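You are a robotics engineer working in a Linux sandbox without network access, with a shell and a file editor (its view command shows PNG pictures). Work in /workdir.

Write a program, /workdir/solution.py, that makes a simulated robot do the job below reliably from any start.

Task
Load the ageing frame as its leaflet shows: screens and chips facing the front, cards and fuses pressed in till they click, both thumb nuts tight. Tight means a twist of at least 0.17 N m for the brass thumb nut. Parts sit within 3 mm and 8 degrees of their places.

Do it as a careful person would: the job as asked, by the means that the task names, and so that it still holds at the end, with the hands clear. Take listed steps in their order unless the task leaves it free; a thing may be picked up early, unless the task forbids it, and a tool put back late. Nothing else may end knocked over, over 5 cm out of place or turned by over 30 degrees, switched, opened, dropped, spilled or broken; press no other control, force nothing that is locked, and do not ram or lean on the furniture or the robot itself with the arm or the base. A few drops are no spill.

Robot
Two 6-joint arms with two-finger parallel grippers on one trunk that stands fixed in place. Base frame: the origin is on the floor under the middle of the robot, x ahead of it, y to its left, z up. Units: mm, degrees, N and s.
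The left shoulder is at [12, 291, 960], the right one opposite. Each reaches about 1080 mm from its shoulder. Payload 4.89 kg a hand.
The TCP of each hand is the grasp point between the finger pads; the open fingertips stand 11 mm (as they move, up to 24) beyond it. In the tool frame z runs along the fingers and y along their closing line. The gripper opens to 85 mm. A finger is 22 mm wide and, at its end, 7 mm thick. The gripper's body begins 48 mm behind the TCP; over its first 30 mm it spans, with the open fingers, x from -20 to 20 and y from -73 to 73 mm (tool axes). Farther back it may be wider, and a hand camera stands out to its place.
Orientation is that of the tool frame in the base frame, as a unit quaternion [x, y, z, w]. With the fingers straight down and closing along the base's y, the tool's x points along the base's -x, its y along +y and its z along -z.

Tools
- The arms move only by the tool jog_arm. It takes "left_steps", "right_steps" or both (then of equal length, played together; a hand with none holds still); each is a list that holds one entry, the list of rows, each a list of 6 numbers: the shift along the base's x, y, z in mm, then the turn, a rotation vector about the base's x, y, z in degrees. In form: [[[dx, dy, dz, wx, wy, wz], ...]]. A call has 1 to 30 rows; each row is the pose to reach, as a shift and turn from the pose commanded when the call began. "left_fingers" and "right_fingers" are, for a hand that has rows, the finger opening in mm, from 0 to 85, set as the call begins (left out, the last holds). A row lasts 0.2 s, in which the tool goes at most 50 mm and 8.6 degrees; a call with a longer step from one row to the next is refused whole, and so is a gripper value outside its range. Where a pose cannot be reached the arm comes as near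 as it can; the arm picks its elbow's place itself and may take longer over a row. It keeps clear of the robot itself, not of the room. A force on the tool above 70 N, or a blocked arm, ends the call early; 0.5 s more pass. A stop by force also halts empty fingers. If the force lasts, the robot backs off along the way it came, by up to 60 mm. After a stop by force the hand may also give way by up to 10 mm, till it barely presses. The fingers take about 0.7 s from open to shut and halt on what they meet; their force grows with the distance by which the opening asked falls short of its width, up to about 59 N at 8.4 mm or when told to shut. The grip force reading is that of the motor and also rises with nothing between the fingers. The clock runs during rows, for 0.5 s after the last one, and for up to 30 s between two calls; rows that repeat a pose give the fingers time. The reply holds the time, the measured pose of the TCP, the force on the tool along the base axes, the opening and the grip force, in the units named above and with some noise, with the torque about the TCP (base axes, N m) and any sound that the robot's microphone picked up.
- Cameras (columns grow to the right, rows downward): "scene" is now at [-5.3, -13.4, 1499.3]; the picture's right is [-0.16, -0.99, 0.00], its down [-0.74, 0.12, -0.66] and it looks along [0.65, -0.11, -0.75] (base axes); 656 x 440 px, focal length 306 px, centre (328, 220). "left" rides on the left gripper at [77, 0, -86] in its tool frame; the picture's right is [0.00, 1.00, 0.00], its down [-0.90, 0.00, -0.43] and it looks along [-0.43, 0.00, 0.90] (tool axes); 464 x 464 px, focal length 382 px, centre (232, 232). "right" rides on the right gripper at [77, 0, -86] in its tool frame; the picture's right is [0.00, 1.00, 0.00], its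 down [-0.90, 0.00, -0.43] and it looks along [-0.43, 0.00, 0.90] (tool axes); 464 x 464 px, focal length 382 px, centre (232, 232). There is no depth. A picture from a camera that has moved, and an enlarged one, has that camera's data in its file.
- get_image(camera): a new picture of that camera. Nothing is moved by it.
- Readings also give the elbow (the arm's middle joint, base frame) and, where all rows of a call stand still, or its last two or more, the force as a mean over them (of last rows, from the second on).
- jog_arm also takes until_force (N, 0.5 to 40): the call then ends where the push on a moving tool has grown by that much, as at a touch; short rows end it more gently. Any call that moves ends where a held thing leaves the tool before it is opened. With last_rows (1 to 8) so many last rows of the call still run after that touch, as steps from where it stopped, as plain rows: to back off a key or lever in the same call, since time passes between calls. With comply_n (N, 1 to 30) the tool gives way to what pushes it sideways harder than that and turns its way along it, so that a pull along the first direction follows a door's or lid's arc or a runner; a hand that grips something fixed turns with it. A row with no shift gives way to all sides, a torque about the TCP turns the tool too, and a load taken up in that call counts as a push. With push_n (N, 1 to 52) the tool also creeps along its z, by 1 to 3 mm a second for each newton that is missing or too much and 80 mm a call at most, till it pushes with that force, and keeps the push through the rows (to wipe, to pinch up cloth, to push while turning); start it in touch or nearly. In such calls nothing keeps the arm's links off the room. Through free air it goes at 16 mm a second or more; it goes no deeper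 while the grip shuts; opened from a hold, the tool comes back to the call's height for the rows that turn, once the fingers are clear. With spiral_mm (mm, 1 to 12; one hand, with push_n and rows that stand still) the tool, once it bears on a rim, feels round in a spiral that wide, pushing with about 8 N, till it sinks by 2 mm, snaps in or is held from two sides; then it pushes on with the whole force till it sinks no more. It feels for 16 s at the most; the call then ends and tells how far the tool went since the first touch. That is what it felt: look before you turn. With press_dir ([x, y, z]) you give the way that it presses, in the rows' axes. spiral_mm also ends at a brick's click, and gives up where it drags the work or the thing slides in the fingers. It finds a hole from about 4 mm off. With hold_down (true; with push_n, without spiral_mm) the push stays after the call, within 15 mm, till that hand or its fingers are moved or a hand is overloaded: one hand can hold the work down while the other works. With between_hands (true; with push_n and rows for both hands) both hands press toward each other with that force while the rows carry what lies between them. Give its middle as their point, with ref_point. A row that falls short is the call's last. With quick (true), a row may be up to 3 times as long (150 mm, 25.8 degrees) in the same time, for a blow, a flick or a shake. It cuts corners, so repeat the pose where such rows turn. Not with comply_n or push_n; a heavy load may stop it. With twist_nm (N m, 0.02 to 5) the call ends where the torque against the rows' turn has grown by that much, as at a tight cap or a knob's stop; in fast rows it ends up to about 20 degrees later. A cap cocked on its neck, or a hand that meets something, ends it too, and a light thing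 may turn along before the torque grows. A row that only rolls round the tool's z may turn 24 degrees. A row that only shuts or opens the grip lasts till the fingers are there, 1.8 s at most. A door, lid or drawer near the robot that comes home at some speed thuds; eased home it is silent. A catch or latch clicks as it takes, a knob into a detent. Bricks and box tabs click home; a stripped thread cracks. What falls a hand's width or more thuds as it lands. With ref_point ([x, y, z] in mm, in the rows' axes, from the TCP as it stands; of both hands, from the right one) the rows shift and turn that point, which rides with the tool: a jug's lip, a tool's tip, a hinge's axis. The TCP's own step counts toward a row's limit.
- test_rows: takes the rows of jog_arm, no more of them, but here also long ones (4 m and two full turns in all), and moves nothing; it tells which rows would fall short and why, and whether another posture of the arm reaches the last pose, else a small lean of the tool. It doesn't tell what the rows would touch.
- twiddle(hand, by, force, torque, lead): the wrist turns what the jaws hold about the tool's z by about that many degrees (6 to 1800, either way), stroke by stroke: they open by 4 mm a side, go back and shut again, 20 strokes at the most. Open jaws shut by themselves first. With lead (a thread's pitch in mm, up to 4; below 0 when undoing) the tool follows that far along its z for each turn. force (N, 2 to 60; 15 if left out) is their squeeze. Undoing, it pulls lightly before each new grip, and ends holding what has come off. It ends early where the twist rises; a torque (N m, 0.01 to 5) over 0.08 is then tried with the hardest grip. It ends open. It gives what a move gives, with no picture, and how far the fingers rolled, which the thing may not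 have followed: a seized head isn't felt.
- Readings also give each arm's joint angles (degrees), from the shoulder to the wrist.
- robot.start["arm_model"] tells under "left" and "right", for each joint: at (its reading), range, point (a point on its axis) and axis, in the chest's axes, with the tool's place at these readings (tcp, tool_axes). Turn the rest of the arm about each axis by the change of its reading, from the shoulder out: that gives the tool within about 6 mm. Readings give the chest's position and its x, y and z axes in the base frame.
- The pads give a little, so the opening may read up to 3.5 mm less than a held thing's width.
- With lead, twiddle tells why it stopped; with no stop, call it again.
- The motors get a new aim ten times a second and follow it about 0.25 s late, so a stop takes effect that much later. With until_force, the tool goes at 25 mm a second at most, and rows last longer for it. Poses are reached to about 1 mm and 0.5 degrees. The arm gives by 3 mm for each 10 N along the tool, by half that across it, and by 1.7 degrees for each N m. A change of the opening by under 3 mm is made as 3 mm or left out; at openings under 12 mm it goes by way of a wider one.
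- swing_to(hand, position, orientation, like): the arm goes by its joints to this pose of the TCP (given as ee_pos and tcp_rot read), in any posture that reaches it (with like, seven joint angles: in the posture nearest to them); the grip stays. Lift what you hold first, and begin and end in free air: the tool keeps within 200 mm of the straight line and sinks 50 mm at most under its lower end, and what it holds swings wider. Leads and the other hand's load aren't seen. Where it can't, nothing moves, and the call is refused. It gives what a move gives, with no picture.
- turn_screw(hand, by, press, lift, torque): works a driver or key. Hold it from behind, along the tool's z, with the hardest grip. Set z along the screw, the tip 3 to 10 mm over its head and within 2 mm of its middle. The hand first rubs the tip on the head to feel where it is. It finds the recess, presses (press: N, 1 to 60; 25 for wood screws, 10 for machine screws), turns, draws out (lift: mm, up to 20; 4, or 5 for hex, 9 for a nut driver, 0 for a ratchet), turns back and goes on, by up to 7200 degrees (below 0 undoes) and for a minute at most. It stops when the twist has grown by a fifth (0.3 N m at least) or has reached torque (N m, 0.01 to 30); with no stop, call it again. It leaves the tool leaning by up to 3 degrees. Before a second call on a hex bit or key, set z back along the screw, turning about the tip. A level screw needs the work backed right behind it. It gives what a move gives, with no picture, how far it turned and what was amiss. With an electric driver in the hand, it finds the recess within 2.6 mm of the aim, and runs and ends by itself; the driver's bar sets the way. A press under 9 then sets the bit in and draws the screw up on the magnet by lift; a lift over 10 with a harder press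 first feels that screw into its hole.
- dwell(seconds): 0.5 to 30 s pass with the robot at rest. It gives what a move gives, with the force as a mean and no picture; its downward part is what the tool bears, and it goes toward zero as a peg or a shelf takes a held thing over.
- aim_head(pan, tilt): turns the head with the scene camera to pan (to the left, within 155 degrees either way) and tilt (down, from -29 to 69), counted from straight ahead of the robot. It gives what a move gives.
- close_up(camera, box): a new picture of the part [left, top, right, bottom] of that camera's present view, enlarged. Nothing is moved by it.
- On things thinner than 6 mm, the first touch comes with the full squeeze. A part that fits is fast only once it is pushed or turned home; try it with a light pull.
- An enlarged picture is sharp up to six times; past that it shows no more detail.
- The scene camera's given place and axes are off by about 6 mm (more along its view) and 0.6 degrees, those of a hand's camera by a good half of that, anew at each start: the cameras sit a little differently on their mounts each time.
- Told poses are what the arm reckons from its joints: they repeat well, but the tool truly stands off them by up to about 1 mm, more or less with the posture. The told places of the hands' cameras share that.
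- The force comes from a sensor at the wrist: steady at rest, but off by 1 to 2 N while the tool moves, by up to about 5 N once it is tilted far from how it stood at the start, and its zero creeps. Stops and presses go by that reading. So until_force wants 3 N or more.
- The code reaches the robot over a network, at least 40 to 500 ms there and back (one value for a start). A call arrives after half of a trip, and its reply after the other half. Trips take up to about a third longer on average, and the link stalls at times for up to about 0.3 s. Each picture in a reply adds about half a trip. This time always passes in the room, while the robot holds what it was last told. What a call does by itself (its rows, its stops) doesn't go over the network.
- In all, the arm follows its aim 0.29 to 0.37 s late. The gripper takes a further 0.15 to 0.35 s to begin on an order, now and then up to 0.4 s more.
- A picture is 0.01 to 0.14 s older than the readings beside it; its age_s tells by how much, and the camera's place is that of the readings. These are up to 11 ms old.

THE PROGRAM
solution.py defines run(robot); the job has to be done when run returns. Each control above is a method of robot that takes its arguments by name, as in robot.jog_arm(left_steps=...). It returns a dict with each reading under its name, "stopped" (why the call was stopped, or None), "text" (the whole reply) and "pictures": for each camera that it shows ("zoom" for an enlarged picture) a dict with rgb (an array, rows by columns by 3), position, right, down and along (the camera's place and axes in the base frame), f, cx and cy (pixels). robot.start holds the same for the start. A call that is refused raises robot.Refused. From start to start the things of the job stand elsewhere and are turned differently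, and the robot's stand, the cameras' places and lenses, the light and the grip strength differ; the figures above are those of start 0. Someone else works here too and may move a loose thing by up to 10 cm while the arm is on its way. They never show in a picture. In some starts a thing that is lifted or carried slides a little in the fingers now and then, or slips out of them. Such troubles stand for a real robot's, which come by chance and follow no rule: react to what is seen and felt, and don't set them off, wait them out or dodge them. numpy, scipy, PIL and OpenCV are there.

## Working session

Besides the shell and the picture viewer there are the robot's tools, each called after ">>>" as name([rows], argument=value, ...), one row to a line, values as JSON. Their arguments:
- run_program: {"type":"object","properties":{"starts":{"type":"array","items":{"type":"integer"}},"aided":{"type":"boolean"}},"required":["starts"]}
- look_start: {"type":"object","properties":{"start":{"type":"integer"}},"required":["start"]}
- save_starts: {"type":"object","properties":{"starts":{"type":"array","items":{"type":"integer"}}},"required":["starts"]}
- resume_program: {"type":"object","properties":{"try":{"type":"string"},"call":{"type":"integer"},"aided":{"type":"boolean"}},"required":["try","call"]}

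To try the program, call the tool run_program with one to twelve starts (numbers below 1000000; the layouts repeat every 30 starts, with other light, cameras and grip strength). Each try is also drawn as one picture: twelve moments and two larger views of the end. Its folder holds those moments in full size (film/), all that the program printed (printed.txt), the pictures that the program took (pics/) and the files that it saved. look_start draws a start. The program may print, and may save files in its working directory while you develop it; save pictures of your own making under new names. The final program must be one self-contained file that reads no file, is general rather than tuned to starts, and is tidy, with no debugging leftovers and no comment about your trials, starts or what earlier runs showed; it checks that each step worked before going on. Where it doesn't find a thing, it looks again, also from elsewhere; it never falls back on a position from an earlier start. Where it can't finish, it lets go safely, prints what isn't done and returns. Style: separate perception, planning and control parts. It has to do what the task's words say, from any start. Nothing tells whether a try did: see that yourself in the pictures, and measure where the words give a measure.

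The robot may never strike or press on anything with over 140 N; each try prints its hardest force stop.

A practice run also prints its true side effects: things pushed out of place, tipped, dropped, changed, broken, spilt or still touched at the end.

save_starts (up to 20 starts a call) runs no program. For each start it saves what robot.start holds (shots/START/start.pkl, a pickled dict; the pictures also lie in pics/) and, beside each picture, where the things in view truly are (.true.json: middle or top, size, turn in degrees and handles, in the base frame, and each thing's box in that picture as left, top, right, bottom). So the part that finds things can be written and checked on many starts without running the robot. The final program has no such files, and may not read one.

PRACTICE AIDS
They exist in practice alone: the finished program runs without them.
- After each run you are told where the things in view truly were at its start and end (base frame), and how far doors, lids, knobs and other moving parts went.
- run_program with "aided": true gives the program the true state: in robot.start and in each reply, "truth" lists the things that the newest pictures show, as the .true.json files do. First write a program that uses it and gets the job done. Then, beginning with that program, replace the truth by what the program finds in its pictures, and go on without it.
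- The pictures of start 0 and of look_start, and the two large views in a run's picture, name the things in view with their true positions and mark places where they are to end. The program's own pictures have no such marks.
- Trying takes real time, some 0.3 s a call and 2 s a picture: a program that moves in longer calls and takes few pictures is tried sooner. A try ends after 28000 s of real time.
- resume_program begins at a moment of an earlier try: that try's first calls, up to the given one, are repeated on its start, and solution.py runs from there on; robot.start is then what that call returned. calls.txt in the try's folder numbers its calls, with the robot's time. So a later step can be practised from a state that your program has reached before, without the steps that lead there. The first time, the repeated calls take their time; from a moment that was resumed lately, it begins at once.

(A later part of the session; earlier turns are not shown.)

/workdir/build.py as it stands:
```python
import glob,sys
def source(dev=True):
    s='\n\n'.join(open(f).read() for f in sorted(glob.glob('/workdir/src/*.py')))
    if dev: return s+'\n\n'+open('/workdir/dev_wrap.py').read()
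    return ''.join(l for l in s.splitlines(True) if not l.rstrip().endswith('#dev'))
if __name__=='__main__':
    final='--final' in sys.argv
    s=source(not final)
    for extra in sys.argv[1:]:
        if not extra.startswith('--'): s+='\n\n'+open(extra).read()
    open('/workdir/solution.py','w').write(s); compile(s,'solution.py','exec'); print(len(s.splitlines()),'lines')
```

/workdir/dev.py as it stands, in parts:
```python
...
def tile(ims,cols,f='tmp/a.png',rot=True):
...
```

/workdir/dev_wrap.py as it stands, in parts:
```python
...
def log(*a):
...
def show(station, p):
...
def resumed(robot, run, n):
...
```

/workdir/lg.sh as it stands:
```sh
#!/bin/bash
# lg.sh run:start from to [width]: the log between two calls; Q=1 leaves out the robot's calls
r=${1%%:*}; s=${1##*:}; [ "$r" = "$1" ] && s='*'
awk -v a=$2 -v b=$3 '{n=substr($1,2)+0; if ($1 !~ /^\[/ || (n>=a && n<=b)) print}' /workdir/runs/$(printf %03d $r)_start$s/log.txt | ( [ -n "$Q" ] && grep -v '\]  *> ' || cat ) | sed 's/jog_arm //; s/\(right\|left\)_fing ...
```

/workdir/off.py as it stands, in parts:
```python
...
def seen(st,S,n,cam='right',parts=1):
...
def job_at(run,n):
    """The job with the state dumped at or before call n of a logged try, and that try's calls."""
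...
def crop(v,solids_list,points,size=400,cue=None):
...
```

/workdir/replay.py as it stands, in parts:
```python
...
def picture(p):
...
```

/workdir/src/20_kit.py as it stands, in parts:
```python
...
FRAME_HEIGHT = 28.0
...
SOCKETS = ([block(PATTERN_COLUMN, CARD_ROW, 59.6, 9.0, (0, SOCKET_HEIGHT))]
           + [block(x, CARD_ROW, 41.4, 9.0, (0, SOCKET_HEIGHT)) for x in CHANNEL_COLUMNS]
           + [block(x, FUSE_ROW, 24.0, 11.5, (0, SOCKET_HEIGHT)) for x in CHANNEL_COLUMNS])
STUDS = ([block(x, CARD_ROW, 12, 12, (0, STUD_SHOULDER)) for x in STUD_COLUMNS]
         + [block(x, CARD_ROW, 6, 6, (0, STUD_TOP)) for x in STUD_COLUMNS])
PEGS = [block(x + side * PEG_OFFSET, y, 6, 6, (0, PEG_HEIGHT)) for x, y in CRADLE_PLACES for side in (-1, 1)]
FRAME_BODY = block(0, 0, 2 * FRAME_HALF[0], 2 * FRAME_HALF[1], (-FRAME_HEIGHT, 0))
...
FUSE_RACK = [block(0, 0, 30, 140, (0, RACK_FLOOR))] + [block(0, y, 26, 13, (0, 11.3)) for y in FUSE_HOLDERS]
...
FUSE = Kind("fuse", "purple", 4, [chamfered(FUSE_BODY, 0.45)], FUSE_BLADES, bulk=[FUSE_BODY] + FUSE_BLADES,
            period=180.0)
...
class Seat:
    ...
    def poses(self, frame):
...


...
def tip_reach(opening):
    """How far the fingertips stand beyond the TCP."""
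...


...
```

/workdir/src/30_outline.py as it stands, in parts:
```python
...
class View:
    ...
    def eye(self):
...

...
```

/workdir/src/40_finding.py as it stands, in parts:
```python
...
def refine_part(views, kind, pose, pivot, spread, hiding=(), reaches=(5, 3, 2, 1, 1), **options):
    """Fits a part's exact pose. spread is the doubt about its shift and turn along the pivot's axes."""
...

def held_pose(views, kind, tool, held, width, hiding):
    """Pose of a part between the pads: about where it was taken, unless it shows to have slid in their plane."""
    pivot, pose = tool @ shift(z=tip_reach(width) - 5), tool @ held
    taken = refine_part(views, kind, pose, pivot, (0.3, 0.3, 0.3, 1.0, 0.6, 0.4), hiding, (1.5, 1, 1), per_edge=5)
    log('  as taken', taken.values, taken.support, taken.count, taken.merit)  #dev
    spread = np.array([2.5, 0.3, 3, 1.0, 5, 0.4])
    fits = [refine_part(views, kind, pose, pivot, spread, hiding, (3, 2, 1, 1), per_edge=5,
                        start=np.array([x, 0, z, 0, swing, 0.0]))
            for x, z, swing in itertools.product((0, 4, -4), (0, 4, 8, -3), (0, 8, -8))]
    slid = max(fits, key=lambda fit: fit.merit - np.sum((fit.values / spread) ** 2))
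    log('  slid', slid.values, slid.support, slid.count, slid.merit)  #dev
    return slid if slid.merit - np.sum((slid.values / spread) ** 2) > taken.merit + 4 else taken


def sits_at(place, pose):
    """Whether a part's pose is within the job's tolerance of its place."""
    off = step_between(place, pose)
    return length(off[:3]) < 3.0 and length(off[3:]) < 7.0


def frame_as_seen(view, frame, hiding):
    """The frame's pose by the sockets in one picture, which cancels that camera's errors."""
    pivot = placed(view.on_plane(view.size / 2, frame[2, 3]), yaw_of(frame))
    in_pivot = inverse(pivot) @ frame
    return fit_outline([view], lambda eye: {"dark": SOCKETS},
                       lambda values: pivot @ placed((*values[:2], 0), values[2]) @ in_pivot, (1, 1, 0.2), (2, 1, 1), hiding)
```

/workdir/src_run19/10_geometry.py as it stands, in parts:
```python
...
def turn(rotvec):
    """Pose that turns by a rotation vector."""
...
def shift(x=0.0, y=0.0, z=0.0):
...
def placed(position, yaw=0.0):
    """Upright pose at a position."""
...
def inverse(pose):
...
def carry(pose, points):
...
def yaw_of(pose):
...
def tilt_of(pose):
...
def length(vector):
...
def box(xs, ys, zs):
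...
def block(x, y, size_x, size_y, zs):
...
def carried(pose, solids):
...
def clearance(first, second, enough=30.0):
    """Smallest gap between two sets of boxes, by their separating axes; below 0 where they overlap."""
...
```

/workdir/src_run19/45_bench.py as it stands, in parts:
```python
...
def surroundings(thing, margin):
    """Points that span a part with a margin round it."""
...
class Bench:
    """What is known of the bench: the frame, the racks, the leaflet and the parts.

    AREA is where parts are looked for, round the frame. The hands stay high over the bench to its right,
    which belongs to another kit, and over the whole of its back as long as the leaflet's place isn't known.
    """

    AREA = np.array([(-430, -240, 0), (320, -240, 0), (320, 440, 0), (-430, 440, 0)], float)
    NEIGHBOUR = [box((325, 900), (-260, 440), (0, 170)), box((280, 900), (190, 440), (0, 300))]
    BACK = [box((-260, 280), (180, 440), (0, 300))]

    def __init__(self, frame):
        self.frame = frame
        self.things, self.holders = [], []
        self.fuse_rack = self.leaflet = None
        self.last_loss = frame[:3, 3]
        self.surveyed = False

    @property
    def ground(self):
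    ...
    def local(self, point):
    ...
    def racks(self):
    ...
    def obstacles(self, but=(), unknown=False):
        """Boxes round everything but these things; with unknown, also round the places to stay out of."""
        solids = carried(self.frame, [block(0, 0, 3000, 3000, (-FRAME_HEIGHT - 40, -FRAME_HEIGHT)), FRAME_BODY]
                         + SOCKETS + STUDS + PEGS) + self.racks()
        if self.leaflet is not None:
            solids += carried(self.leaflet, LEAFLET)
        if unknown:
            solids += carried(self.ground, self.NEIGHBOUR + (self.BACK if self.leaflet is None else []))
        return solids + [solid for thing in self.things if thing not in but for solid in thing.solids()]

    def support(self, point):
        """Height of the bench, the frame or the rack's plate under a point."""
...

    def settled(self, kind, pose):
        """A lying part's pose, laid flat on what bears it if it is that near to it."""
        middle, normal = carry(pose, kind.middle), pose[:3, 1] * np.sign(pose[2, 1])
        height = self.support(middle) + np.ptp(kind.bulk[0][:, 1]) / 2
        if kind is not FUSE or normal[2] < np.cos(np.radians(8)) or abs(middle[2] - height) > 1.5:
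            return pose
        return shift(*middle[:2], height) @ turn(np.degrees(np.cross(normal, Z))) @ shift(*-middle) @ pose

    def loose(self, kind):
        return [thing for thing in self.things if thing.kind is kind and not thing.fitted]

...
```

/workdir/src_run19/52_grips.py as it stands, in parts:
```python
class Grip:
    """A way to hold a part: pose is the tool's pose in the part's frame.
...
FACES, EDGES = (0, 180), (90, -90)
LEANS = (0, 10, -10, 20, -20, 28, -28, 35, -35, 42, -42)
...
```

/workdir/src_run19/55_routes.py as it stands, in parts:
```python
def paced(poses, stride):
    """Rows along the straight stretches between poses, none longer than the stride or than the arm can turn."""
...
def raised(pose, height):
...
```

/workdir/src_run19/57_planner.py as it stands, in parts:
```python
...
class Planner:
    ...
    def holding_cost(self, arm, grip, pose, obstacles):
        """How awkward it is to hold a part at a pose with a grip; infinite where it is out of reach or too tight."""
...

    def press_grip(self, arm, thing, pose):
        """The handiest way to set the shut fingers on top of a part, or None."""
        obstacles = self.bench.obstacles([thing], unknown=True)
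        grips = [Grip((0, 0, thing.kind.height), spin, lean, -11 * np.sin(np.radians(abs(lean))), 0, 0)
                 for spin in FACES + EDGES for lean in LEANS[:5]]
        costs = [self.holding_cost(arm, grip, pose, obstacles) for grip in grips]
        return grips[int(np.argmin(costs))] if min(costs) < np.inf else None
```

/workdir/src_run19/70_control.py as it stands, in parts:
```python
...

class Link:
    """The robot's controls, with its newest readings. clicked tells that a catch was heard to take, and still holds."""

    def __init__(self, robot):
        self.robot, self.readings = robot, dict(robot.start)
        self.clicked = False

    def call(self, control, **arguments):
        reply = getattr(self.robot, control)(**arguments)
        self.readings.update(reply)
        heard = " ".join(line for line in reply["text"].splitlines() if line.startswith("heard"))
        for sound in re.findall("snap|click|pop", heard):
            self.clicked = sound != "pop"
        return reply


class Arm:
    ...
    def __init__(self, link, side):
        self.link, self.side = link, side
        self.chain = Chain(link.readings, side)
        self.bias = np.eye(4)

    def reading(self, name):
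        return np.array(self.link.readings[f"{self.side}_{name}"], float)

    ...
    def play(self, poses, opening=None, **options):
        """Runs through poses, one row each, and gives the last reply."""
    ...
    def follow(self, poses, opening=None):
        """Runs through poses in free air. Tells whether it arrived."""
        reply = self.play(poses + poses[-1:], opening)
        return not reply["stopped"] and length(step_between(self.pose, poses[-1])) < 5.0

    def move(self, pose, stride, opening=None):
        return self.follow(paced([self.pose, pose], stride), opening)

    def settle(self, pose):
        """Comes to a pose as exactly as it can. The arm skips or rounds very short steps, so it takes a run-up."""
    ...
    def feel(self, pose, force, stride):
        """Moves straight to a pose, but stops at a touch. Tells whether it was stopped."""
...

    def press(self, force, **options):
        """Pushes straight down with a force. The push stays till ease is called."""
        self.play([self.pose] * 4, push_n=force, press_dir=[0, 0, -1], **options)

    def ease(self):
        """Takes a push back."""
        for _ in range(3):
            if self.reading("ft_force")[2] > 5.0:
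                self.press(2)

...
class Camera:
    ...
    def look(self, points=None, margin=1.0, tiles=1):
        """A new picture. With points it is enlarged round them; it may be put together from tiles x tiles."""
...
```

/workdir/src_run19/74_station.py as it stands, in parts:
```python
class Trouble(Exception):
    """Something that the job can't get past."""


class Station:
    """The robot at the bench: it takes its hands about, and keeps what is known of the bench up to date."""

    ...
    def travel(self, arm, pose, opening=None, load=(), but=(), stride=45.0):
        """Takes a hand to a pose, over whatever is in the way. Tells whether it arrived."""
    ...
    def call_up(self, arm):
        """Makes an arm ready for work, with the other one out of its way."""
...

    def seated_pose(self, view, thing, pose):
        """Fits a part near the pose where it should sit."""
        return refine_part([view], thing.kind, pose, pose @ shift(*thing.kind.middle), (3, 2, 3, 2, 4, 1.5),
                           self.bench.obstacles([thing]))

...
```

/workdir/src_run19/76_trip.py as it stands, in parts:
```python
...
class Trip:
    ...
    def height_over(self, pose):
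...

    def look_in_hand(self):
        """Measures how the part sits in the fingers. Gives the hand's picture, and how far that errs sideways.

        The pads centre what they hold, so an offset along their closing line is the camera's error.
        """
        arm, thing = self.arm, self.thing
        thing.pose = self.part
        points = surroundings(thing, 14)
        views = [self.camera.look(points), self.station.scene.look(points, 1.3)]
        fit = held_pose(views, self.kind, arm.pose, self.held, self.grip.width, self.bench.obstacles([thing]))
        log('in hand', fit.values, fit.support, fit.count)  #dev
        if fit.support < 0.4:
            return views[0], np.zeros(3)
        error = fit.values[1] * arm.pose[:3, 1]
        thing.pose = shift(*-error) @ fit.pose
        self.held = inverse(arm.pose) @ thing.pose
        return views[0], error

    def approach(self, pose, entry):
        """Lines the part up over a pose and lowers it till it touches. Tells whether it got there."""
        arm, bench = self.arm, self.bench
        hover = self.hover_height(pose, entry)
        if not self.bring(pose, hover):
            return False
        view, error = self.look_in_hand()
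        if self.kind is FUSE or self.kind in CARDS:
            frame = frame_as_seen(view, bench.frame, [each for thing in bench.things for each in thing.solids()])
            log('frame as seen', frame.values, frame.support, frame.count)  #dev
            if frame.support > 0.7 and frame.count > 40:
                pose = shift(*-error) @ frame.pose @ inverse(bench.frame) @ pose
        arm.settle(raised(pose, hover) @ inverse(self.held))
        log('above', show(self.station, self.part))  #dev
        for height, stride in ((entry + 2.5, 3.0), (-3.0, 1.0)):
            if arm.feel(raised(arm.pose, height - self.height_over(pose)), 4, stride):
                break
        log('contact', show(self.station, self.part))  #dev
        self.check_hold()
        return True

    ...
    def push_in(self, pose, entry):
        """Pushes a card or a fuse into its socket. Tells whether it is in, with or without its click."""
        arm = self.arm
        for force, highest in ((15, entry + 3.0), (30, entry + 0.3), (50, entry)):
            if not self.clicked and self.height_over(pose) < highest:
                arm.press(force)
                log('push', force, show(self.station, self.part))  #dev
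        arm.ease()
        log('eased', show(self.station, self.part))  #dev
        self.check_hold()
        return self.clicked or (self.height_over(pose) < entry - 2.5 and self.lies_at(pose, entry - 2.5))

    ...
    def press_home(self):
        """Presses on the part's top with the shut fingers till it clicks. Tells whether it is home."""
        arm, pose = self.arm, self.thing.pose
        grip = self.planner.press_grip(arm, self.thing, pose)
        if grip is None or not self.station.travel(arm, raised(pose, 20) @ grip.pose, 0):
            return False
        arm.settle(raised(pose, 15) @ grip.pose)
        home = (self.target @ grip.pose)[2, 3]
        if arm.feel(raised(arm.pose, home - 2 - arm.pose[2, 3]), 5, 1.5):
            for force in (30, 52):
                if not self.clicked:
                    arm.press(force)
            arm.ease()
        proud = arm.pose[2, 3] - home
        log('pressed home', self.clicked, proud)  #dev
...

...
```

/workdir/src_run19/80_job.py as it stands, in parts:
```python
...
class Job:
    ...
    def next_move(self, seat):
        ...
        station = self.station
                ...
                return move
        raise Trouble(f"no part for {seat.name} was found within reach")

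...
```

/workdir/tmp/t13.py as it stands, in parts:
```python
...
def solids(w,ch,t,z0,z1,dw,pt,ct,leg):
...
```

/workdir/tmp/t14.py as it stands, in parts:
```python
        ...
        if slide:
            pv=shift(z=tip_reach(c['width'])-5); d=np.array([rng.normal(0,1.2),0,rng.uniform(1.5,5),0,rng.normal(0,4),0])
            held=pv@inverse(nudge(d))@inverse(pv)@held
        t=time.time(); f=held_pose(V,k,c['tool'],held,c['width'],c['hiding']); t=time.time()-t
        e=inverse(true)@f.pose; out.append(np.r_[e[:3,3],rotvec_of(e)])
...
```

```bash
cd /workdir && python3 - <<'E'
p='src/45_bench.py'; s=open(p).read()
s=s.replace('''    BACK = [box((-260, 280), (180, 440), (0, 300))]
''','''    BACK = [box((-260, 280), (180, 440), (0, 300))]
    ROOM = [block(0, 0, 3000, 3000, (-40, 0)), box((-1500, 1500), (440, 540), (0, 1500))]
''')
s=s.replace('''        solids = carried(self.frame, [block(0, 0, 3000, 3000, (-FRAME_HEIGHT - 40, -FRAME_HEIGHT)), FRAME_BODY]
                         + SOCKETS + STUDS + PEGS) + self.racks()
''','''        solids = carried(self.ground, self.ROOM) + carried(self.frame, [FRAME_BODY] + SOCKETS + STUDS + PEGS) + self.racks()
''')
s=s.replace('''    AREA is where parts are looked for, round the frame.''','''    ROOM is the bench's top and the wall behind it. AREA is where parts are looked for, round the frame.''')
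open(p,'w').write(s)

p='src/70_control.py'; s=open(p).read()
s=s.replace('''class Link:
''','''class Trouble(Exception):
    """Something that the job can't get past."""


class Link:
''')
s=s.replace('''        self.bias = np.eye(4)

''','''        self.bias = np.eye(4)
        self.bumps = 0

''')
s=s.replace('''        reply = self.play(poses + poses[-1:], opening)
''','''        reply = self.play(poses + poses[-1:], opening)
        self.bumps += bool(reply["stopped"])
        if reply["stopped"] and self.bumps > 3:
            raise Trouble("the arm keeps running into something")
''')
open(p,'w').write(s)
p='src/74_station.py'; s=open(p).read()
s=s.replace('''class Trouble(Exception):
    """Something that the job can't get past."""


''','')
open(p,'w').write(s)

p='src/76_trip.py'; s=open(p).read()
s=s.replace('''        for force, highest in ((15, entry + 3.0), (30, entry + 0.3), (50, entry)):
            if not self.clicked and self.height_over(pose) < highest:
                arm.press(force)
''','''        for force, highest in ((12, entry + 3.0), (26, entry + 0.3), (40, entry)):
            if not self.clicked and self.height_over(pose) < highest:
                arm.shove(force, self.height_over(pose))
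''')
s=s.replace('''            for force in (30, 52):
                if not self.clicked:
                    arm.press(force)
''','''            for force in (26, 40, 40):
                if not self.clicked:
                    arm.shove(force, 5.0)
''')
old=s[s.index('    def look_in_hand'):s.index('    def approach')]
new='''    def look_in_hand(self):
        """Measures how the part sits in the fingers. Gives the hand's picture."""
        arm, thing = self.arm, self.thing
        thing.pose = self.part
        points = surroundings(thing, 14)
        views = [self.camera.look(points), self.station.scene.look(points, 1.3)]
        fit = held_pose(views, self.kind, arm.pose, self.held, self.grip.width, self.bench.obstacles([thing]))
        log('in hand', fit.values, fit.support, fit.count, 'truth', truth_off(self.station, thing))  #dev
        if fit.support > 0.4:
            thing.pose, self.held = fit.pose, inverse(arm.pose) @ fit.pose
        return views[0]

'''
s=s.replace(old,new)
s=s.replace("view, error = self.look_in_hand()","view = self.look_in_hand()").replace("pose = shift(*-error) @ frame.pose @ inverse(bench.frame) @ pose","pose = frame.pose @ inverse(bench.frame) @ pose")
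open(p,'w').write(s)

p='src/70_control.py'; s=open(p).read()
s=s.replace('''    def press(self, force, **options):''','''    def shove(self, force, travel):
        """Pushes straight down till the force is reached, on something that may give by so much."""
        self.feel(raised(self.pose, -max(travel, 0) - force / 2 - 4), force, force / 14)

    def press(self, force, **options):''')
open(p,'w').write(s)

p='src/40_finding.py'; s=open(p).read()
old=s[s.index('def held_pose'):s.index('def sits_at')]
new='''def held_pose(views, kind, tool, held, width, hiding):
    """Pose of a part between the pads: about where it was taken, unless it shows to have slid in their plane.

    views are the hand's picture and the scene's. Each camera's place is corrected a little along with it.
    """
    pivot, pose = tool @ shift(z=tip_reach(width) - 5), tool @ held
    places = [view.pose for view in views]

    def camera(values, view):
        k = views.index(view)
        return places[k] @ shift(*values[6 + 2 * k:8 + 2 * k])

    def fitted(spread, reaches, start=(0, 0, 0)):
        spread = np.r_[spread, 0.4, 0.1, 0.45, 0.45]
        fit = refine_part(views, kind, pose, pivot, spread, hiding, reaches, camera=camera, per_edge=12,
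                          start=np.r_[start[0], 0, start[1], 0, start[2], np.zeros(5)])
        fit.merit -= 2 * np.sum((fit.values / spread) ** 2)
        return fit

    best = taken = fitted((0.3, 0.05, 0.3, 1.0, 0.6, 0.4), (1.5, 1, 1))
    slid = max((fitted((1.5, 0.05, 3.5, 1.0, 4.0, 0.4), (3, 2, 1, 1), start)
                for start in itertools.product((0, 3, -3), (0, 4, 8, -3), (0, 8, -8))), key=lambda fit: fit.merit)
    log('  as taken', taken.values, taken.support, taken.count, taken.merit)  #dev
    log('  slid', slid.values, slid.support, slid.count, slid.merit)  #dev
    if slid.merit > taken.merit + 4:
        best = slid
    for view in views:
        view.pose = camera(best.values, view)
    return best


'''
s=s.replace(old,new); open(p,'w').write(s)
p='dev_wrap.py'; s=open(p).read()
s=s.replace('_SKIP =','''def truth_off(station, thing):
    k = thing.kind; pts = np.concatenate(k.bulk); mid = carry(thing.pose, (pts.min(0) + pts.max(0)) / 2)
    T = [t for t in station.link.readings.get('truth', []) if k.name.split()[-1] in t['name'] and length(np.array(t['centre']) - mid) < 22]
    return [(((np.array(t['centre']) - mid) @ thing.pose[:3, :3]).round(1), t['tilt'], round(tilt_of(thing.pose)), t['foot_top_z']) for t in T[:1]]
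_SKIP =''')
open(p,'w').write(s)
E
sed -i 's/t=time.time(); f=held_pose(V,/V=views_of(c); t=time.time(); f=held_pose(V,/; s/rng.normal(0,1.2),0,rng.uniform(1.5,5),0,rng.normal(0,4)/rng.normal(0,.8),0,rng.uniform(1.5,5),0,rng.normal(0,3)/' tmp/t14.py
(python3 tmp/t14.py card > tmp/o1.txt 2>&1 &) ; python3 tmp/t14.py fuse,nut,bar,cradle,display 2 > tmp/o2.txt 2>&1; sleep 5; cat tmp/o1.txt tmp/o2.txt | sed 's/  */ /g; s/-0\. /0 /g; s/ 0\. / 0 /g'
```

```text
19:1 144 green dr 8 none [0.1 1.1 0 1.7 0.1 0.2] | slide [1.1 2.7 0.8] [-0.3 0.9 0.2 1.6 1. 0.2] 0.76 139
19:13 44 blue pat 8 none [ 0.2 0.2 0 0.3 -0.1 0.1] | slide [-0.3 2.2 5.2] [ 1.4 0.2 0.1 0.4 -1.6 0 ] 0.96 122
19:13 86 green dr 8 none [ 0.1 0 0 0 -0.1 0.1] | slide [1.3 4.8 1.9] [ 1.3 0.1 -0.7 0.2 -1. 0.1] 0.96 125
19:13 131 green dr 8 none [-0.2 1.1 0.1 1.7 0.1 0.2] | slide [0.8 4.8 5.5] [-3. 0.4 1.9 0.8 4.8 0.2] 0.67 129
19:21 104 blue pat 8 none [ 0.7 0.2 -3.5 0.3 -0.6 0 ] | slide [-1.1 4.8 2.8] [-0.1 0 2.5 0 1.5 0 ] 0.67 84
19:21 175 green dr 8 none [ 0.1 0 0 0 0. -0.1] | slide [-1. 4.8 1.7] [-1.8 0 3.4 0.1 2.5 0 ] 0.98 40
19:21 199 green dr 34.0 none [ 0 1.7 -0.5 1.7 -0.1 0 ] | slide [1. 4.7 5.1] [ 0 1.6 -0.4 1.5 -0.1 0 ] 0.96 53
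19:21 206 green dr 34.0 none [ 0 0 0 0 0 -0.] | slide [-0.2 4.5 -1.3] [ 0 -0.4 1.6 -0.6 0 0 ] 0.74 27
card 31 median [[0.11, 0.25, 0.05, 0.4, 0.07, 0.06], [0.38, 0.24, 0.37, 0.42, 0.5, 0.05]] 1.8s
18:0 251 fuse 19 none [ 0 0.1 -0.1 0.1 0 0 ] | slide [-1. 4.4 0.1] [ 0 2.2 0.5 0.4 0 0 ] 1.0 24
18:0 296 fuse 19 none [0 0.5 1. -0.3 0 0 ] | slide [-1.9 1.6 -3.7] [0 3.7 1.8 3.3 0 0 ] 1.0 24
18:4 177 fuse 5 none [-0.1 0 0 0 0. 0 ] | slide [-0.6 4.5 -0.9] [-1.3 0 1.4 0 1. 0 ] 1.0 20
19:1 204 fuse 5 none [ 0.2 0 0.1 0 0 0 ] | slide [-0.7 3.9 0.7] [-0.8 0 1.9 0 -0.1 0 ] 1.0 19
19:10 182 fuse 5 none [-0.1 0 -0.1 0 0. 0 ] | slide [-0.8 2.9 -0.5] [-1.2 0 1.1 0 0.8 0 ] 1.0 19
19:10 279 fuse 19 none [0 -0.1 0.1 -0.1 0 0. ] | slide [-0.5 4.6 2.4] [0 1.4 0.8 1.4 0 0.1] 1.0 26
19:13 155 fuse 5 none [0 0 0 0 0. -0.] | slide [1.2 3.5 4.5] [ 1.1 0 -0.3 0 -4.5 0 ] 1.0 18
19:13 254 fuse 19 none [0 0 0.1 0 0 0 ] | slide [-0.3 2.3 5.9] [0 -0.2 0.4 -5.3 0 0 ] 1.0 24
fuse 16 median [[0.02, 0.0, 0.07, 0.01, 0.01, 0.0], [0.28, 0.0, 0.56, 0.01, 0.21, 0.0]] 2.2s
18:4 332 thumb nu 23 none [-0.9 0 0.8 -0.1 -0.1 0 ] | slide [-1. 4.6 2. ] [-1. 0 1.1 0 -0.7 0 ] 0.99 126
nut 4 median [[0.69, 0.01, 0.47, 0.04, 0.09, 0.01], [0.88, 0.0, 0.69, 0.03, 0.67, 0.01]] 2.8s
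18:0 320 clamp ba 16 none [ 1.1 0 -0.2 -0.1 0.4 0.2] | slide [-0.3 2.2 5.2] [ 0.9 0 0 -0.1 0.4 0.2] 1.0 66
19:13 279 clamp ba 16 none [ 0 0. -0.1 0.1 -0.4 0.1] | slide [-1.8 3.7 2.1] [ 1.4 0 -0.2 0.1 0.1 -0.1] 0.84 66
bar 4 median [[0.26, 0.01, 0.14, 0.07, 0.35, 0.14], [0.71, 0.0, 0.4, 0.09, 0.22, 0.1]] 2.6s
18:0 395 cradle 20 none [ 0 0. -0.1 0.2 -0.2 -0.1] | slide [0.8 4.8 5.5] [ 0.1 0 1.6 0.1 -2.5 -0.1] 0.97 105
18:0 418 cradle 20 none [ 0 0. 0 0.2 0.1 -0.1] | slide [-1.1 4.8 2.8] [ 0 0. 2.2 0.1 -1.9 -0.1] 0.99 105
18:4 402 cradle 20 none [ 0 0. -0.1 0.1 -0.2 0.1] | slide [1. 4.7 5.1] [ 0.3 0 1.7 0.1 -3.4 0 ] 0.95 101
19:10 443 cradle 20 none [-0.1 0 0 0.2 0 0. ] | slide [-1.1 4.3 3. ] [-0.3 0 1.8 0.2 -1.7 0.1] 0.99 103
cradle 15 median [[0.12, 0.02, 0.07, 0.12, 0.14, 0.09], [0.27, 0.01, 0.66, 0.14, 0.79, 0.08]] 3.3s
18:0 534 display 2.3 none [0 -0.1 0 -0.2 0 -0.2] | slide [-1.1 4.6 -2.3] [-1.1 -0.2 1.1 -0.4 0 -0.1] 0.93 93
18:0 556 display 2.3 none [-0.5 -0.2 1.6 -0.3 -0.2 -0.2] | slide [-1.1 3.6 -1.7] [-1. -0.2 2.2 -0.4 -0.1 -0.2] 0.89 97
19:10 539 display 2.3 none [-0.1 -0.1 0 -0.2 0 -0.1] | slide [-1.9 4.5 1. ] [-1.6 -0.2 1.5 -0.3 -0.3 0 ] 0.94 50
19:10 564 display 2.3 none [-0.1 -0.1 0.1 -0.1 0.1 -0.1] | slide [0.3 4.7 1.1] [-0.6 -0.1 1.5 -0.2 -0.1 -0.1] 0.91 53
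display 13 median [[0.04, 0.05, 0.03, 0.11, 0.05, 0.12], [0.43, 0.09, 1.09, 0.15, 0.22, 0.07]] 2.2s
```

```bash
cd /workdir && Q=1 ./lg.sh 19:1 240 400 210 | tail -22
```

```text
[242 436s] seated [56.47 23.17 0.94 -0.09 -0.13 0.06] 1 (([56.35 23.3 10.88], (769, 788), -45, 0))
[244 442s] facing fuse 0.16 0.87 0.87
[244 442s] inspect fuse 0 [230.27 -82.51 -25.46 75.04 -59.01 -59.24] moved [ 19.98 -11.82 -0.06 -0.23 0.19 -173.9 ] 0.87 90
[246 447s] facing fuse -0.18 0.95 0.95
[246 447s] facing fuse -0.52 0.99 0.99
[246 447s] inspect fuse 1 [228.79 -81.06 -27.68 63.98 -39.42 -66.98] moved [-0.02 2.07 -2.28 15.64 14.08 4.7 ] 0.99 298
[251 455s] STOPPED no part for fuse 4 was found within reach
```

```bash
cd /workdir && cat > tmp/t15.py <<'E'
exec(open('/workdir/off.py').read())
job,st,S=job_at('19:1',246); b=st.bench
t=b.loose(FUSE)[0]; print(show(st,t.pose), b.local(t.middle), 'rack', show(st,b.fuse_rack))
print([x for x in S.by[246][2]['truth'] if 'fuse' in x['name']], b.frame[:3,3])
ims=[]
for n in (244,246):
    v=seen(st,S,n); pts=surroundings(t,20)
    ims+=[crop(v,[],pts,390),crop(v,[(t.solids(),(255,0,0)),(carried(b.fuse_rack,FUSE_RACK),(0,200,0))],pts,390)]
dev.tile(ims,4,rot=False)
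E
python3 tmp/t15.py | cut -c1-700
```

```text
[228.79 -81.06 -27.68  63.98 -39.42 -66.98] [217.28 -85.17 -23.26] rack [200.22 -87.45 -28.     0.     0.    -0.04]
[{'name': 'purple blade fuse', 'centre': [714.0, -111.0, 779.0], 'size': [19.0, 5.0, 19.0], 'yaw': -45.0, 'tilt': 0, 'foot_top_z': [769.0, 789.0]}, {'name': 'purple blade fuse', 'centre': [815.0, -365.0, 745.0], 'size': [19.0, 5.0, 19.0], 'yaw': -118.0, 'tilt': 68, 'foot_top_z': [738.0, 752.0]}, {'name': 'purple blade fuse', 'centre': [745.0, -143.0, 779.0], 'size': [19.0, 5.0, 19.0], 'yaw': -45.0, 'tilt': 0, 'foot_top_z': [769.0, 788.0]}, {'name': 'purple blade fuse', 'centre': [776.0, -174.0, 779.0], 'size': [19.0, 5.0, 19.0], 'yaw': -45.0, 'tilt': 0, 'foot_top_z': [769.0, 788.0]}] [ 719.71 -150.56  768.12]
```

View /workdir/tmp/a.png

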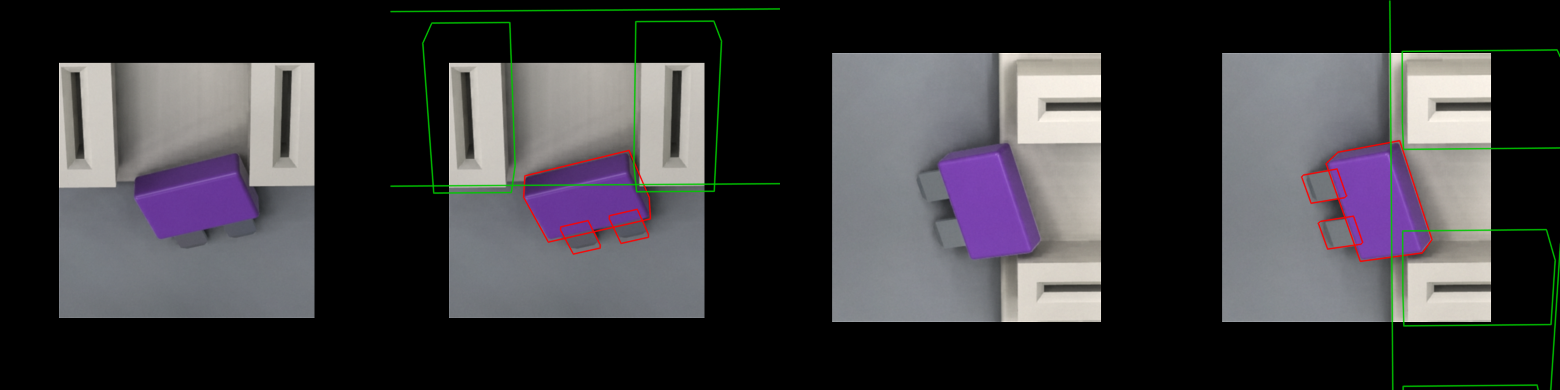

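```bash
cd /workdir && python3 - <<'E'
p='src/45_bench.py'; s=open(p).read()
old=s[s.index('    def settled'):s.index('    def loose')]
new='''    def laid_flat(self, kind, pose):
        """A lying part's pose, laid flat on what is under its middle."""
        middle, normal = carry(pose, kind.middle), pose[:3, 1] * np.sign(pose[2, 1])
        height = self.support(middle) + np.ptp(kind.bulk[0][:, 1]) / 2
        level = Rotation.align_vectors([Z], [normal])[0].as_rotvec(degrees=True)
        return shift(*middle[:2], height) @ turn(level) @ shift(*-middle) @ pose

    def settled(self, kind, pose):
        """A part's pose, laid flat if it nearly lies so."""
        if kind is not FUSE or abs(pose[2, 1]) < np.cos(np.radians(8)):
            return pose
        flat = self.laid_flat(kind, pose)
        return flat if length(carry(flat, kind.middle) - carry(pose, kind.middle)) < 1.5 else pose

'''
s=s.replace(old,new); open(p,'w').write(s)

p='src/57_planner.py'; s=open(p).read()
old=s[s.index('    def press_grip'):]
new='''    def press_grip(self, arm, thing, spots):
        """The handiest way to set the shut fingers on a part's top at each of these spots, or None."""
        obstacles = self.bench.obstacles([thing], unknown=True)
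        grips = [Grip((0, 0, 0), spin, lean, -11 * np.sin(np.radians(abs(lean))), 0, 0)
                 for spin in FACES + EDGES for lean in LEANS[:5]]
        costs = [sum(self.holding_cost(arm, grip, spot, obstacles) for spot in spots) for grip in grips]
        return grips[int(np.argmin(costs))] if min(costs) < np.inf else None

    def drag(self, thing):
        """The shortest way to drag a lying part into the open: the arm, its two poses and the part's. Or None."""
        bench, kind = self.bench, thing.kind
        obstacles = bench.obstacles([thing], unknown=True)
        solids = carried(raised(thing.pose, 1.0), kind.bulk)
        snug = min(clearance(solids, obstacles), 0.5) - 0.5
        start = np.r_[thing.middle[:2], np.concatenate(thing.solids())[:, 2].max()]
        headings = [yaw_of(bench.frame) + angle for angle in range(0, 360, 15)]
        for distance in range(2, 70, 2):
            headings = [heading for heading in headings if snug <= clearance(
                carried(shift(*carry(turn(Z * heading), X * distance)), solids), obstacles, 1.0)]
            for heading in headings if distance > 10 else ():
                way = shift(*carry(turn(Z * heading), X * distance))
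                goal = bench.laid_flat(kind, way @ thing.pose)
                outline = np.concatenate(carried(inverse(bench.frame) @ goal, kind.bulk))
                room = box(*np.column_stack([outline.min(0) - (16, 16, -1), outline.max(0) + (16, 16, 20)]))
                if clearance([carry(bench.frame, room)], obstacles, 1.0) > 0:
                    spots = [placed(start - Z, heading), way @ placed(start - Z, heading)]
                    for arm in self.arms:
                        grip = self.press_grip(arm, thing, spots)
                        if grip:
                            return arm, spots[0] @ grip.pose, spots[1] @ grip.pose, goal
        return None
'''
s=s.replace(old,new); open(p,'w').write(s)

p='src/76_trip.py'; s=open(p).read()
s=s.replace('''        arm, pose = self.arm, self.thing.pose
        grip = self.planner.press_grip(arm, self.thing, pose)
''','''        arm, pose = self.arm, self.thing.pose @ shift(z=self.kind.height)
        grip = self.planner.press_grip(arm, self.thing, [pose])
''').replace("home = (self.target @ grip.pose)[2, 3]","home = (self.target @ shift(z=self.kind.height) @ grip.pose)[2, 3]")
open(p,'w').write(s)

p='src/74_station.py'; s=open(p).read()
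s=s.replace('''    def seated_pose(''','''    def drag_free(self, thing):
        """Drags a lying part into the open with the shut fingers on its top. Tells whether there was a way to try."""
        plan = self.planner.drag(thing)
        if plan is None:
            return False
        arm, start, end, goal = plan
        log('DRAG', arm.side, show(self, start), show(self, end))  #dev
        self.call_up(arm)
        if not self.travel(arm, raised(start, 25), 0):
            return False
        arm.settle(raised(start, 20))
        if arm.feel(raised(start, -6), 4, 1.5):
            arm.press(6, way=(end - start)[:3, 3])
            arm.ease()
            thing.pose = goal
        arm.move(raised(arm.pose, 30), 6)
        thing.studied, thing.views = False, []
        return True

    def seated_pose(''')
open(p,'w').write(s)

p='src/70_control.py'; s=open(p).read()
old=s[s.index('    def press('):s.index('    def ease')]
new='''    def press(self, force, way=(0, 0, 0), **options):
        """Pushes straight down with a force, and keeps that up along a way. The push stays till ease is called."""
        rows = [self.pose] * 3 + paced([self.pose, shift(*way) @ self.pose], 3.0)
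        self.play(rows, push_n=force, press_dir=[0, 0, -1], **options)

'''
s=s.replace(old,new); open(p,'w').write(s)

p='src/80_job.py'; s=open(p).read()
s=s.replace('''        raise Trouble(f"no part for''','''        if any(thing.lies and station.drag_free(thing) for thing in station.bench.loose(seat.kind)):
            return None
        raise Trouble(f"no part for''')
open(p,'w').write(s)
E
cat > tmp/t16.py <<'E'
exec(open('/workdir/off.py').read())
import time
job,st,S=job_at('19:1',246); b=st.bench
t=b.loose(FUSE)[0]; t0=time.time(); r=st.planner.drag(t); print(time.time()-t0, r[0].side,[show(st,p) for p in r[1:]])
E
python3 tmp/t16.py; cat > tmp/res.py <<'E'
def run(robot):
    job = resumed(robot, '19:1', 246)
    job.seats = job.seats[:9]
    job.ROUNDS = 1
    try: job.run()
    except (Trouble, robot.Refused) as trouble: log('STOPPED', str(trouble))
E
python3 build.py tmp/res.py; sed -n '245,249p' runs/019_start1/calls.txt | cut -c1-150; ls runs/019_start1
```

```text
0.2911059856414795 right [array([217.28, -85.17,   5.34,   0.  , 180.  ,  -0.  ]), array([241.28, -85.17,   5.34,   0.  , 180.  ,  -0.  ]), array([253.61, -81.07, -25.4 ,  77.01, -55.57, -55.57])]
2138 lines
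245 447.1 s jog_arm
246 447.3 s close_up
247 455.2 s jog_arm
248 455.4 s close_up
249 455.7 s close_up
calls.txt
film
film.png
log.txt
pics
printed.txt
replies.pkl
solution.py
states.pkl
```

>>> resume_program(try="019_start1", call=246, aided=true)

```text
start 1: the program ran to its end; ended at 940 s after 246 calls; force stops 2, the hardest at 70 N; side effects: none; picture: runs/020_start1/film.png
truly, at the start (base frame, mm): brown module cradle middle [606.0, 68.0, 766.0], turned -33.0 degrees; burn-in display middle [458.0, -85.0, 774.0], turned -45.0 degrees; brown module cradle middle [706.0, 232.0, 766.0], turned 130.0 degrees; burn-in display middle [482.0, -61.0, 774.0], turned -45.0 degrees; brown module cradle middle [649.0, 107.0, 766.0], turned -47.0 degrees; burn-in display middle [506.0, -37.0, 774.0], turned -45.0 degrees; brown module cradle middle [714.0, 103.0, 766.0], turned -47.0 degrees; burn-in display middle [530.0, -13.0, 774.0], turned -45.0 degrees; red clamp bar middle [811.0, -60.0, 744.0], turned -46.0 degrees; purple blade fuse middle [763.0, -390.0, 755.0], turned -45.0 degrees; green driver card middle [883.0, -288.0, 766.0], turned -45.0 degrees; purple blade fuse middle [815.0, -365.0, 745.0], turned -118.0 degrees; green driver card middle [907.0, -264.0, 766.0], turned -45.0 degrees; purple blade fuse middle [811.0, -342.0, 755.0], turned -45.0 degrees; green driver card middle [955.0, -216.0, 766.0], turned -45.0 degrees; purple blade fuse middle [835.0, -318.0, 755.0], turned -45.0 degrees
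truly, at the end (base frame, mm): brown module cradle middle [606.0, 68.0, 766.0], turned -33.0 degrees; burn-in display middle [458.0, -85.0, 774.0], turned -45.0 degrees; brown module cradle middle [706.0, 232.0, 766.0], turned 130.0 degrees; burn-in display middle [482.0, -61.0, 774.0], turned -45.0 degrees; brown module cradle middle [649.0, 107.0, 766.0], turned -47.0 degrees; burn-in display middle [506.0, -37.0, 774.0], turned -45.0 degrees; brown module cradle middle [714.0, 103.0, 766.0], turned -47.0 degrees; burn-in display middle [530.0, -13.0, 774.0], turned -45.0 degrees; red clamp bar middle [811.0, -60.0, 744.0], turned -46.0 degrees; purple blade fuse middle [714.0, -111.0, 779.0], turned -45.0 degrees; green driver card middle [773.0, -114.0, 790.0], turned -45.0 degrees; purple blade fuse middle [807.0, -205.0, 779.0], turned 135.0 degrees; green driver card middle [742.0, -83.0, 790.0], turned -45.0 degrees; purple blade fuse middle [745.0, -143.0, 779.0], turned -45.0 degrees; green driver card middle [804.0, -145.0, 790.0], turned -45.0 degrees; purple blade fuse middle [776.0, -174.0, 779.0], turned -45.0 degrees
fuse 4: it didn't go in
fuse 4: it didn't go in
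```

```bash
cd /workdir && Q=1 ./lg.sh 20:1 240 345 170 | grep -v 'settle\|facing\|as taken\|slid\|frame as' | head -60; ./lg.sh 20:1 251 262 150
```

```text
[251 454s] DRAG right [217.28 -85.17 5.34 0. 180. -0. ] [241.28 -85.17 5.34 0. 180. -0. ]
[259 480s] inspect fuse 0 [228.94 -89.26 -25.4 59.59 82.59 82.59] moved [-23.23 11.68 0. 0. -0. 180. ] 0 129
[263 480s] found fuse [224.17 -84.95 -25.4 ] -118.44 90.03 score 0.95 0.95
[265 488s] inspect fuse 0 [236.57 -81.09 -25.41 76.26 -57.16 -56.7 ] moved [ 0.05 0.14 -0.01 -0.28 0.02 -0.09] 1 144
[267 492s] inspect fuse 1 [236.82 -81.08 -26.07 75.31 -56.96 -56.51] moved [ 0.19 -0.17 -0.67 -0.42 0.96 0.07] 1 291
[267 492s] MOVE fuse 4 (rest, [ 50.81 -35.81 2.6 84.92 35.18 35.18]) right ((0, -1.80, 13), -90, -75, 3) 19.11 from [236.82 -81.08 -25.4 76.35 -56.89 -56.89]
[269 500s] inspect fuse 2 [236.79 -81.08 -25.84 76.15 -57.08 -56.42] moved [-0.02 0.02 -0.44 -0.42 0.19 0.13] 0.99 415
[276 515s] take -0.85 18.80 [ 0.46 0.28 -0.45] [-0.02 -0.16 -0.06]
[281 526s] in hand [-0.06 -0. -0.05 -0.04 -0.05 0.01 -0. -0.01 0. 0. ] 1 24 truth (([-0.3 -0. 0.1], 90, 90, (780, 786)))
[283 531s] above [ 50.99 -35.67 14.24 84.97 35.02 35.17]
[285 536s] contact [ 50.99 -35.53 2.64 84.97 35.02 35.17]
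[287 539s] MOVE fuse 4 seat right ((0, -1.80, 14.50), -90, -35, 3) 9.50 from [ 50.99 -35.53 2.6 84.95 35.09 35.09]
[289 542s] inspect fuse 0 [ 51.25 -35.92 2.52 84.76 35.28 35.23] moved [-0.09 -0.45 -0.08 -0.11 0.08 0.23] 1 135
[296 557s] take -0.90 18.80 [ 0.54 -0.41 -0.44] [-0.04 -0.02 -0.06]
[300 565s] in hand [ 0.56 -0. 0.85 0.01 0.32 -0. 0. 0. 0. 0. ] 1 24 truth (([ 0.4 0.2 -0. ], 1, 0, (783, 802)))
[302 570s] above [100.31 23.75 15.43 -0.29 -0.01 179.8 ]
[304 572s] contact [100.45 23.32 7.83 -0.29 -0.01 179.8 ]
[305 576s] push 12 [100.53 23.41 5.49 -0.27 -0.26 179.96]
[306 578s] push 26 [ 100.69 23.53 4.88 1.29 0.64 -179.97]
[307 581s] push 40 [ 99.84 24.76 3.53 1.7 2.99 -179.8 ]
[307 581s] eased [ 99.84 24.76 3.53 1.7 2.99 -179.8 ]
[309 581s] in hand [-0.1 0. -1.21 0.11 -0.37 -0.02 -0. -0. 0. 0. ] 1 24 truth (([0.1 0.3 1.8], 3, 2, (773, 793)))
[309 581s] lies at [ 0.46 0.95 4.21 0.77 -2.45 0.13]
[312 585s] in hand [ 0.06 -0. 0.05 0.11 0.04 -0.02 0. 0.01 0. 0. ] 1 24 truth (([ 0.3 -0.8 0.5], 3, 3, (783, 803)))
[313 588s] above [ 99.73 24.2 15.12 -0.2 -0.07 -179.79]
[315 592s] contact [ 100.02 23.87 7.24 -0.36 -0. -179.76]
[316 594s] push 12 [ 100.09 23.92 6.03 -0.06 0.86 -179.88]
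[317 597s] push 26 [ 100.19 24.19 5.17 0.69 1.04 -179.72]
[318 600s] push 40 [ 100.31 26.22 2.14 1.1 4. -179.26]
[318 600s] eased [ 100.31 26.22 2.14 1.1 4. -179.26]
[320 600s] in hand [-0.79 0. -2.46 0.1 -0.75 -0.02 -0. -0. 0. 0. ] 1 24 truth (([0.7 0.2 3.2], 10, 3, (773, 793)))
[320 600s] lies at [ 1.71 1.54 4.3 1.78 -2.89 0.65]
[323 604s] in hand [ 0.01 -0. 0.02 0.1 0.02 -0.02 0. 0. 0. 0. ] 1 24 truth (([ 0.6 -0.1 0.3], 10, 3, (782, 802)))
[326 610s] above [ 100.73 24.18 15.69 0.25 0.15 -180. ]
[328 614s] contact [ 100.78 24.21 6.55 0.19 -0.01 -179.98]
[329 616s] push 12 [101.03 24.47 5.59 -0.2 -0.17 179.9 ]
[330 619s] push 26 [ 100.85 24.39 5.45 0.82 1.39 -179.86]
[331 622s] push 40 [ 101.06 25.28 4.18 1.45 3.83 -179.72]
[331 622s] eased [ 101.06 25.28 4.18 1.45 3.83 -179.72]
[333 622s] in hand [-0.55 0. -1.14 0.07 -0.18 -0.01 -0. -0. 0. 0. ] 1 24 truth (([0.7 0. 2.2], 9, 3, (773, 794)))
[333 622s] lies at [ 1.93 0.71 5.05 1.15 -2.55 0.21]
[336 626s] in hand [ 0.06 -0. 0.06 0.06 0.05 -0.01 0. 0.01 0. 0. ] 1 24 truth (([ 0.7 -0.1 0.6], 9, 3, (782, 802)))
[339 632s] above [ 99.19 24.31 15.1 -0.18 -0.46 179.78]
[341 635s] contact [ 99.17 24.93 7.1 -0.06 -0.94 179.96]
[342 638s] push 12 [ 99.51 24.92 6. -0.06 1.42 -179.86]
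[343 641s] push 26 [ 99.5 25.19 5.29 0.6 1.39 -179.72]
[344 644s] push 40 [ 99.37 24.85 5.46 0.83 3.57 -179.78]
[344 644s] eased [ 99.37 24.85 5.46 0.83 3.57 -179.78]
[251 454s] DRAG right [217.28 -85.17 5.34 0. 180. -0. ] [241.28 -85.17 5.34 0. 180. -0. ]
[252 464s] > r 18 {f:0} [ 812.4 -364. 798.4] F [-0.7 -0.6 -0.3] M [ 0.08 -0.1 -0.02] w 0 g 44 stops so far: 2, the hardest at 70 N
[253 466s] > r 3 {} [ 813. -364.5 794.1] F [ 0.6 -0.1 0.7] M [ 0.02 0.09 -0.01] w 0 g 43.70 stops so far: 2, the hardest at 70 N
[253 466s] settle [-0.16 -0.04 -0.64 0.21 -0.09 -0.3 ]
[254 470s] > r 18 {until_force:4} [ 813.4 -364.7 773.2] F [ 0.3 -0.3 1.1] M [0.07 0.03 0. ] w 0 g 45.20 stops so far: 2, the hardest at 70 N | stopped
[255 473s] > r 12 {push_n:6, } [ 830.3 -381.4 769. ] F [-0.4 2. 6.5] M [ 0.08 0. -0.03] w 0 g 44.60 stops so far: 2, the hardest at 70 N
[256 475s] > r 4 {push_n:2, } [ 829.7 -381.3 769.1] F [-0.6 1. 2.4] M [-0.01 -0.02 -0.03] w 0 g 44.70 stops so far: 2, the hardest at 70 N
[257 477s] > r 6 {} [ 830.3 -381.5 798.6] F [ 0.2 -0.1 -0.1] M [ 0.01 0.01 -0.04] w 0 g 44.50 stops so far: 2, the hardest at 70 N
[258 480s] > r 6 {f:85} [ 823.1 -375.4 837.3] F [0.3 0. 0.2] M [ 0.02 0.05 -0.03] w 85.20 g 0.10 stops so far: 2, the hardest at 70 N
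[259 480s] facing fuse 0.07 0 0
[259 480s] inspect fuse 0 [228.94 -89.26 -25.4 59.59 82.59 82.59] moved [-23.23 11.68 0. 0. -0. 180. ] 0 129
```

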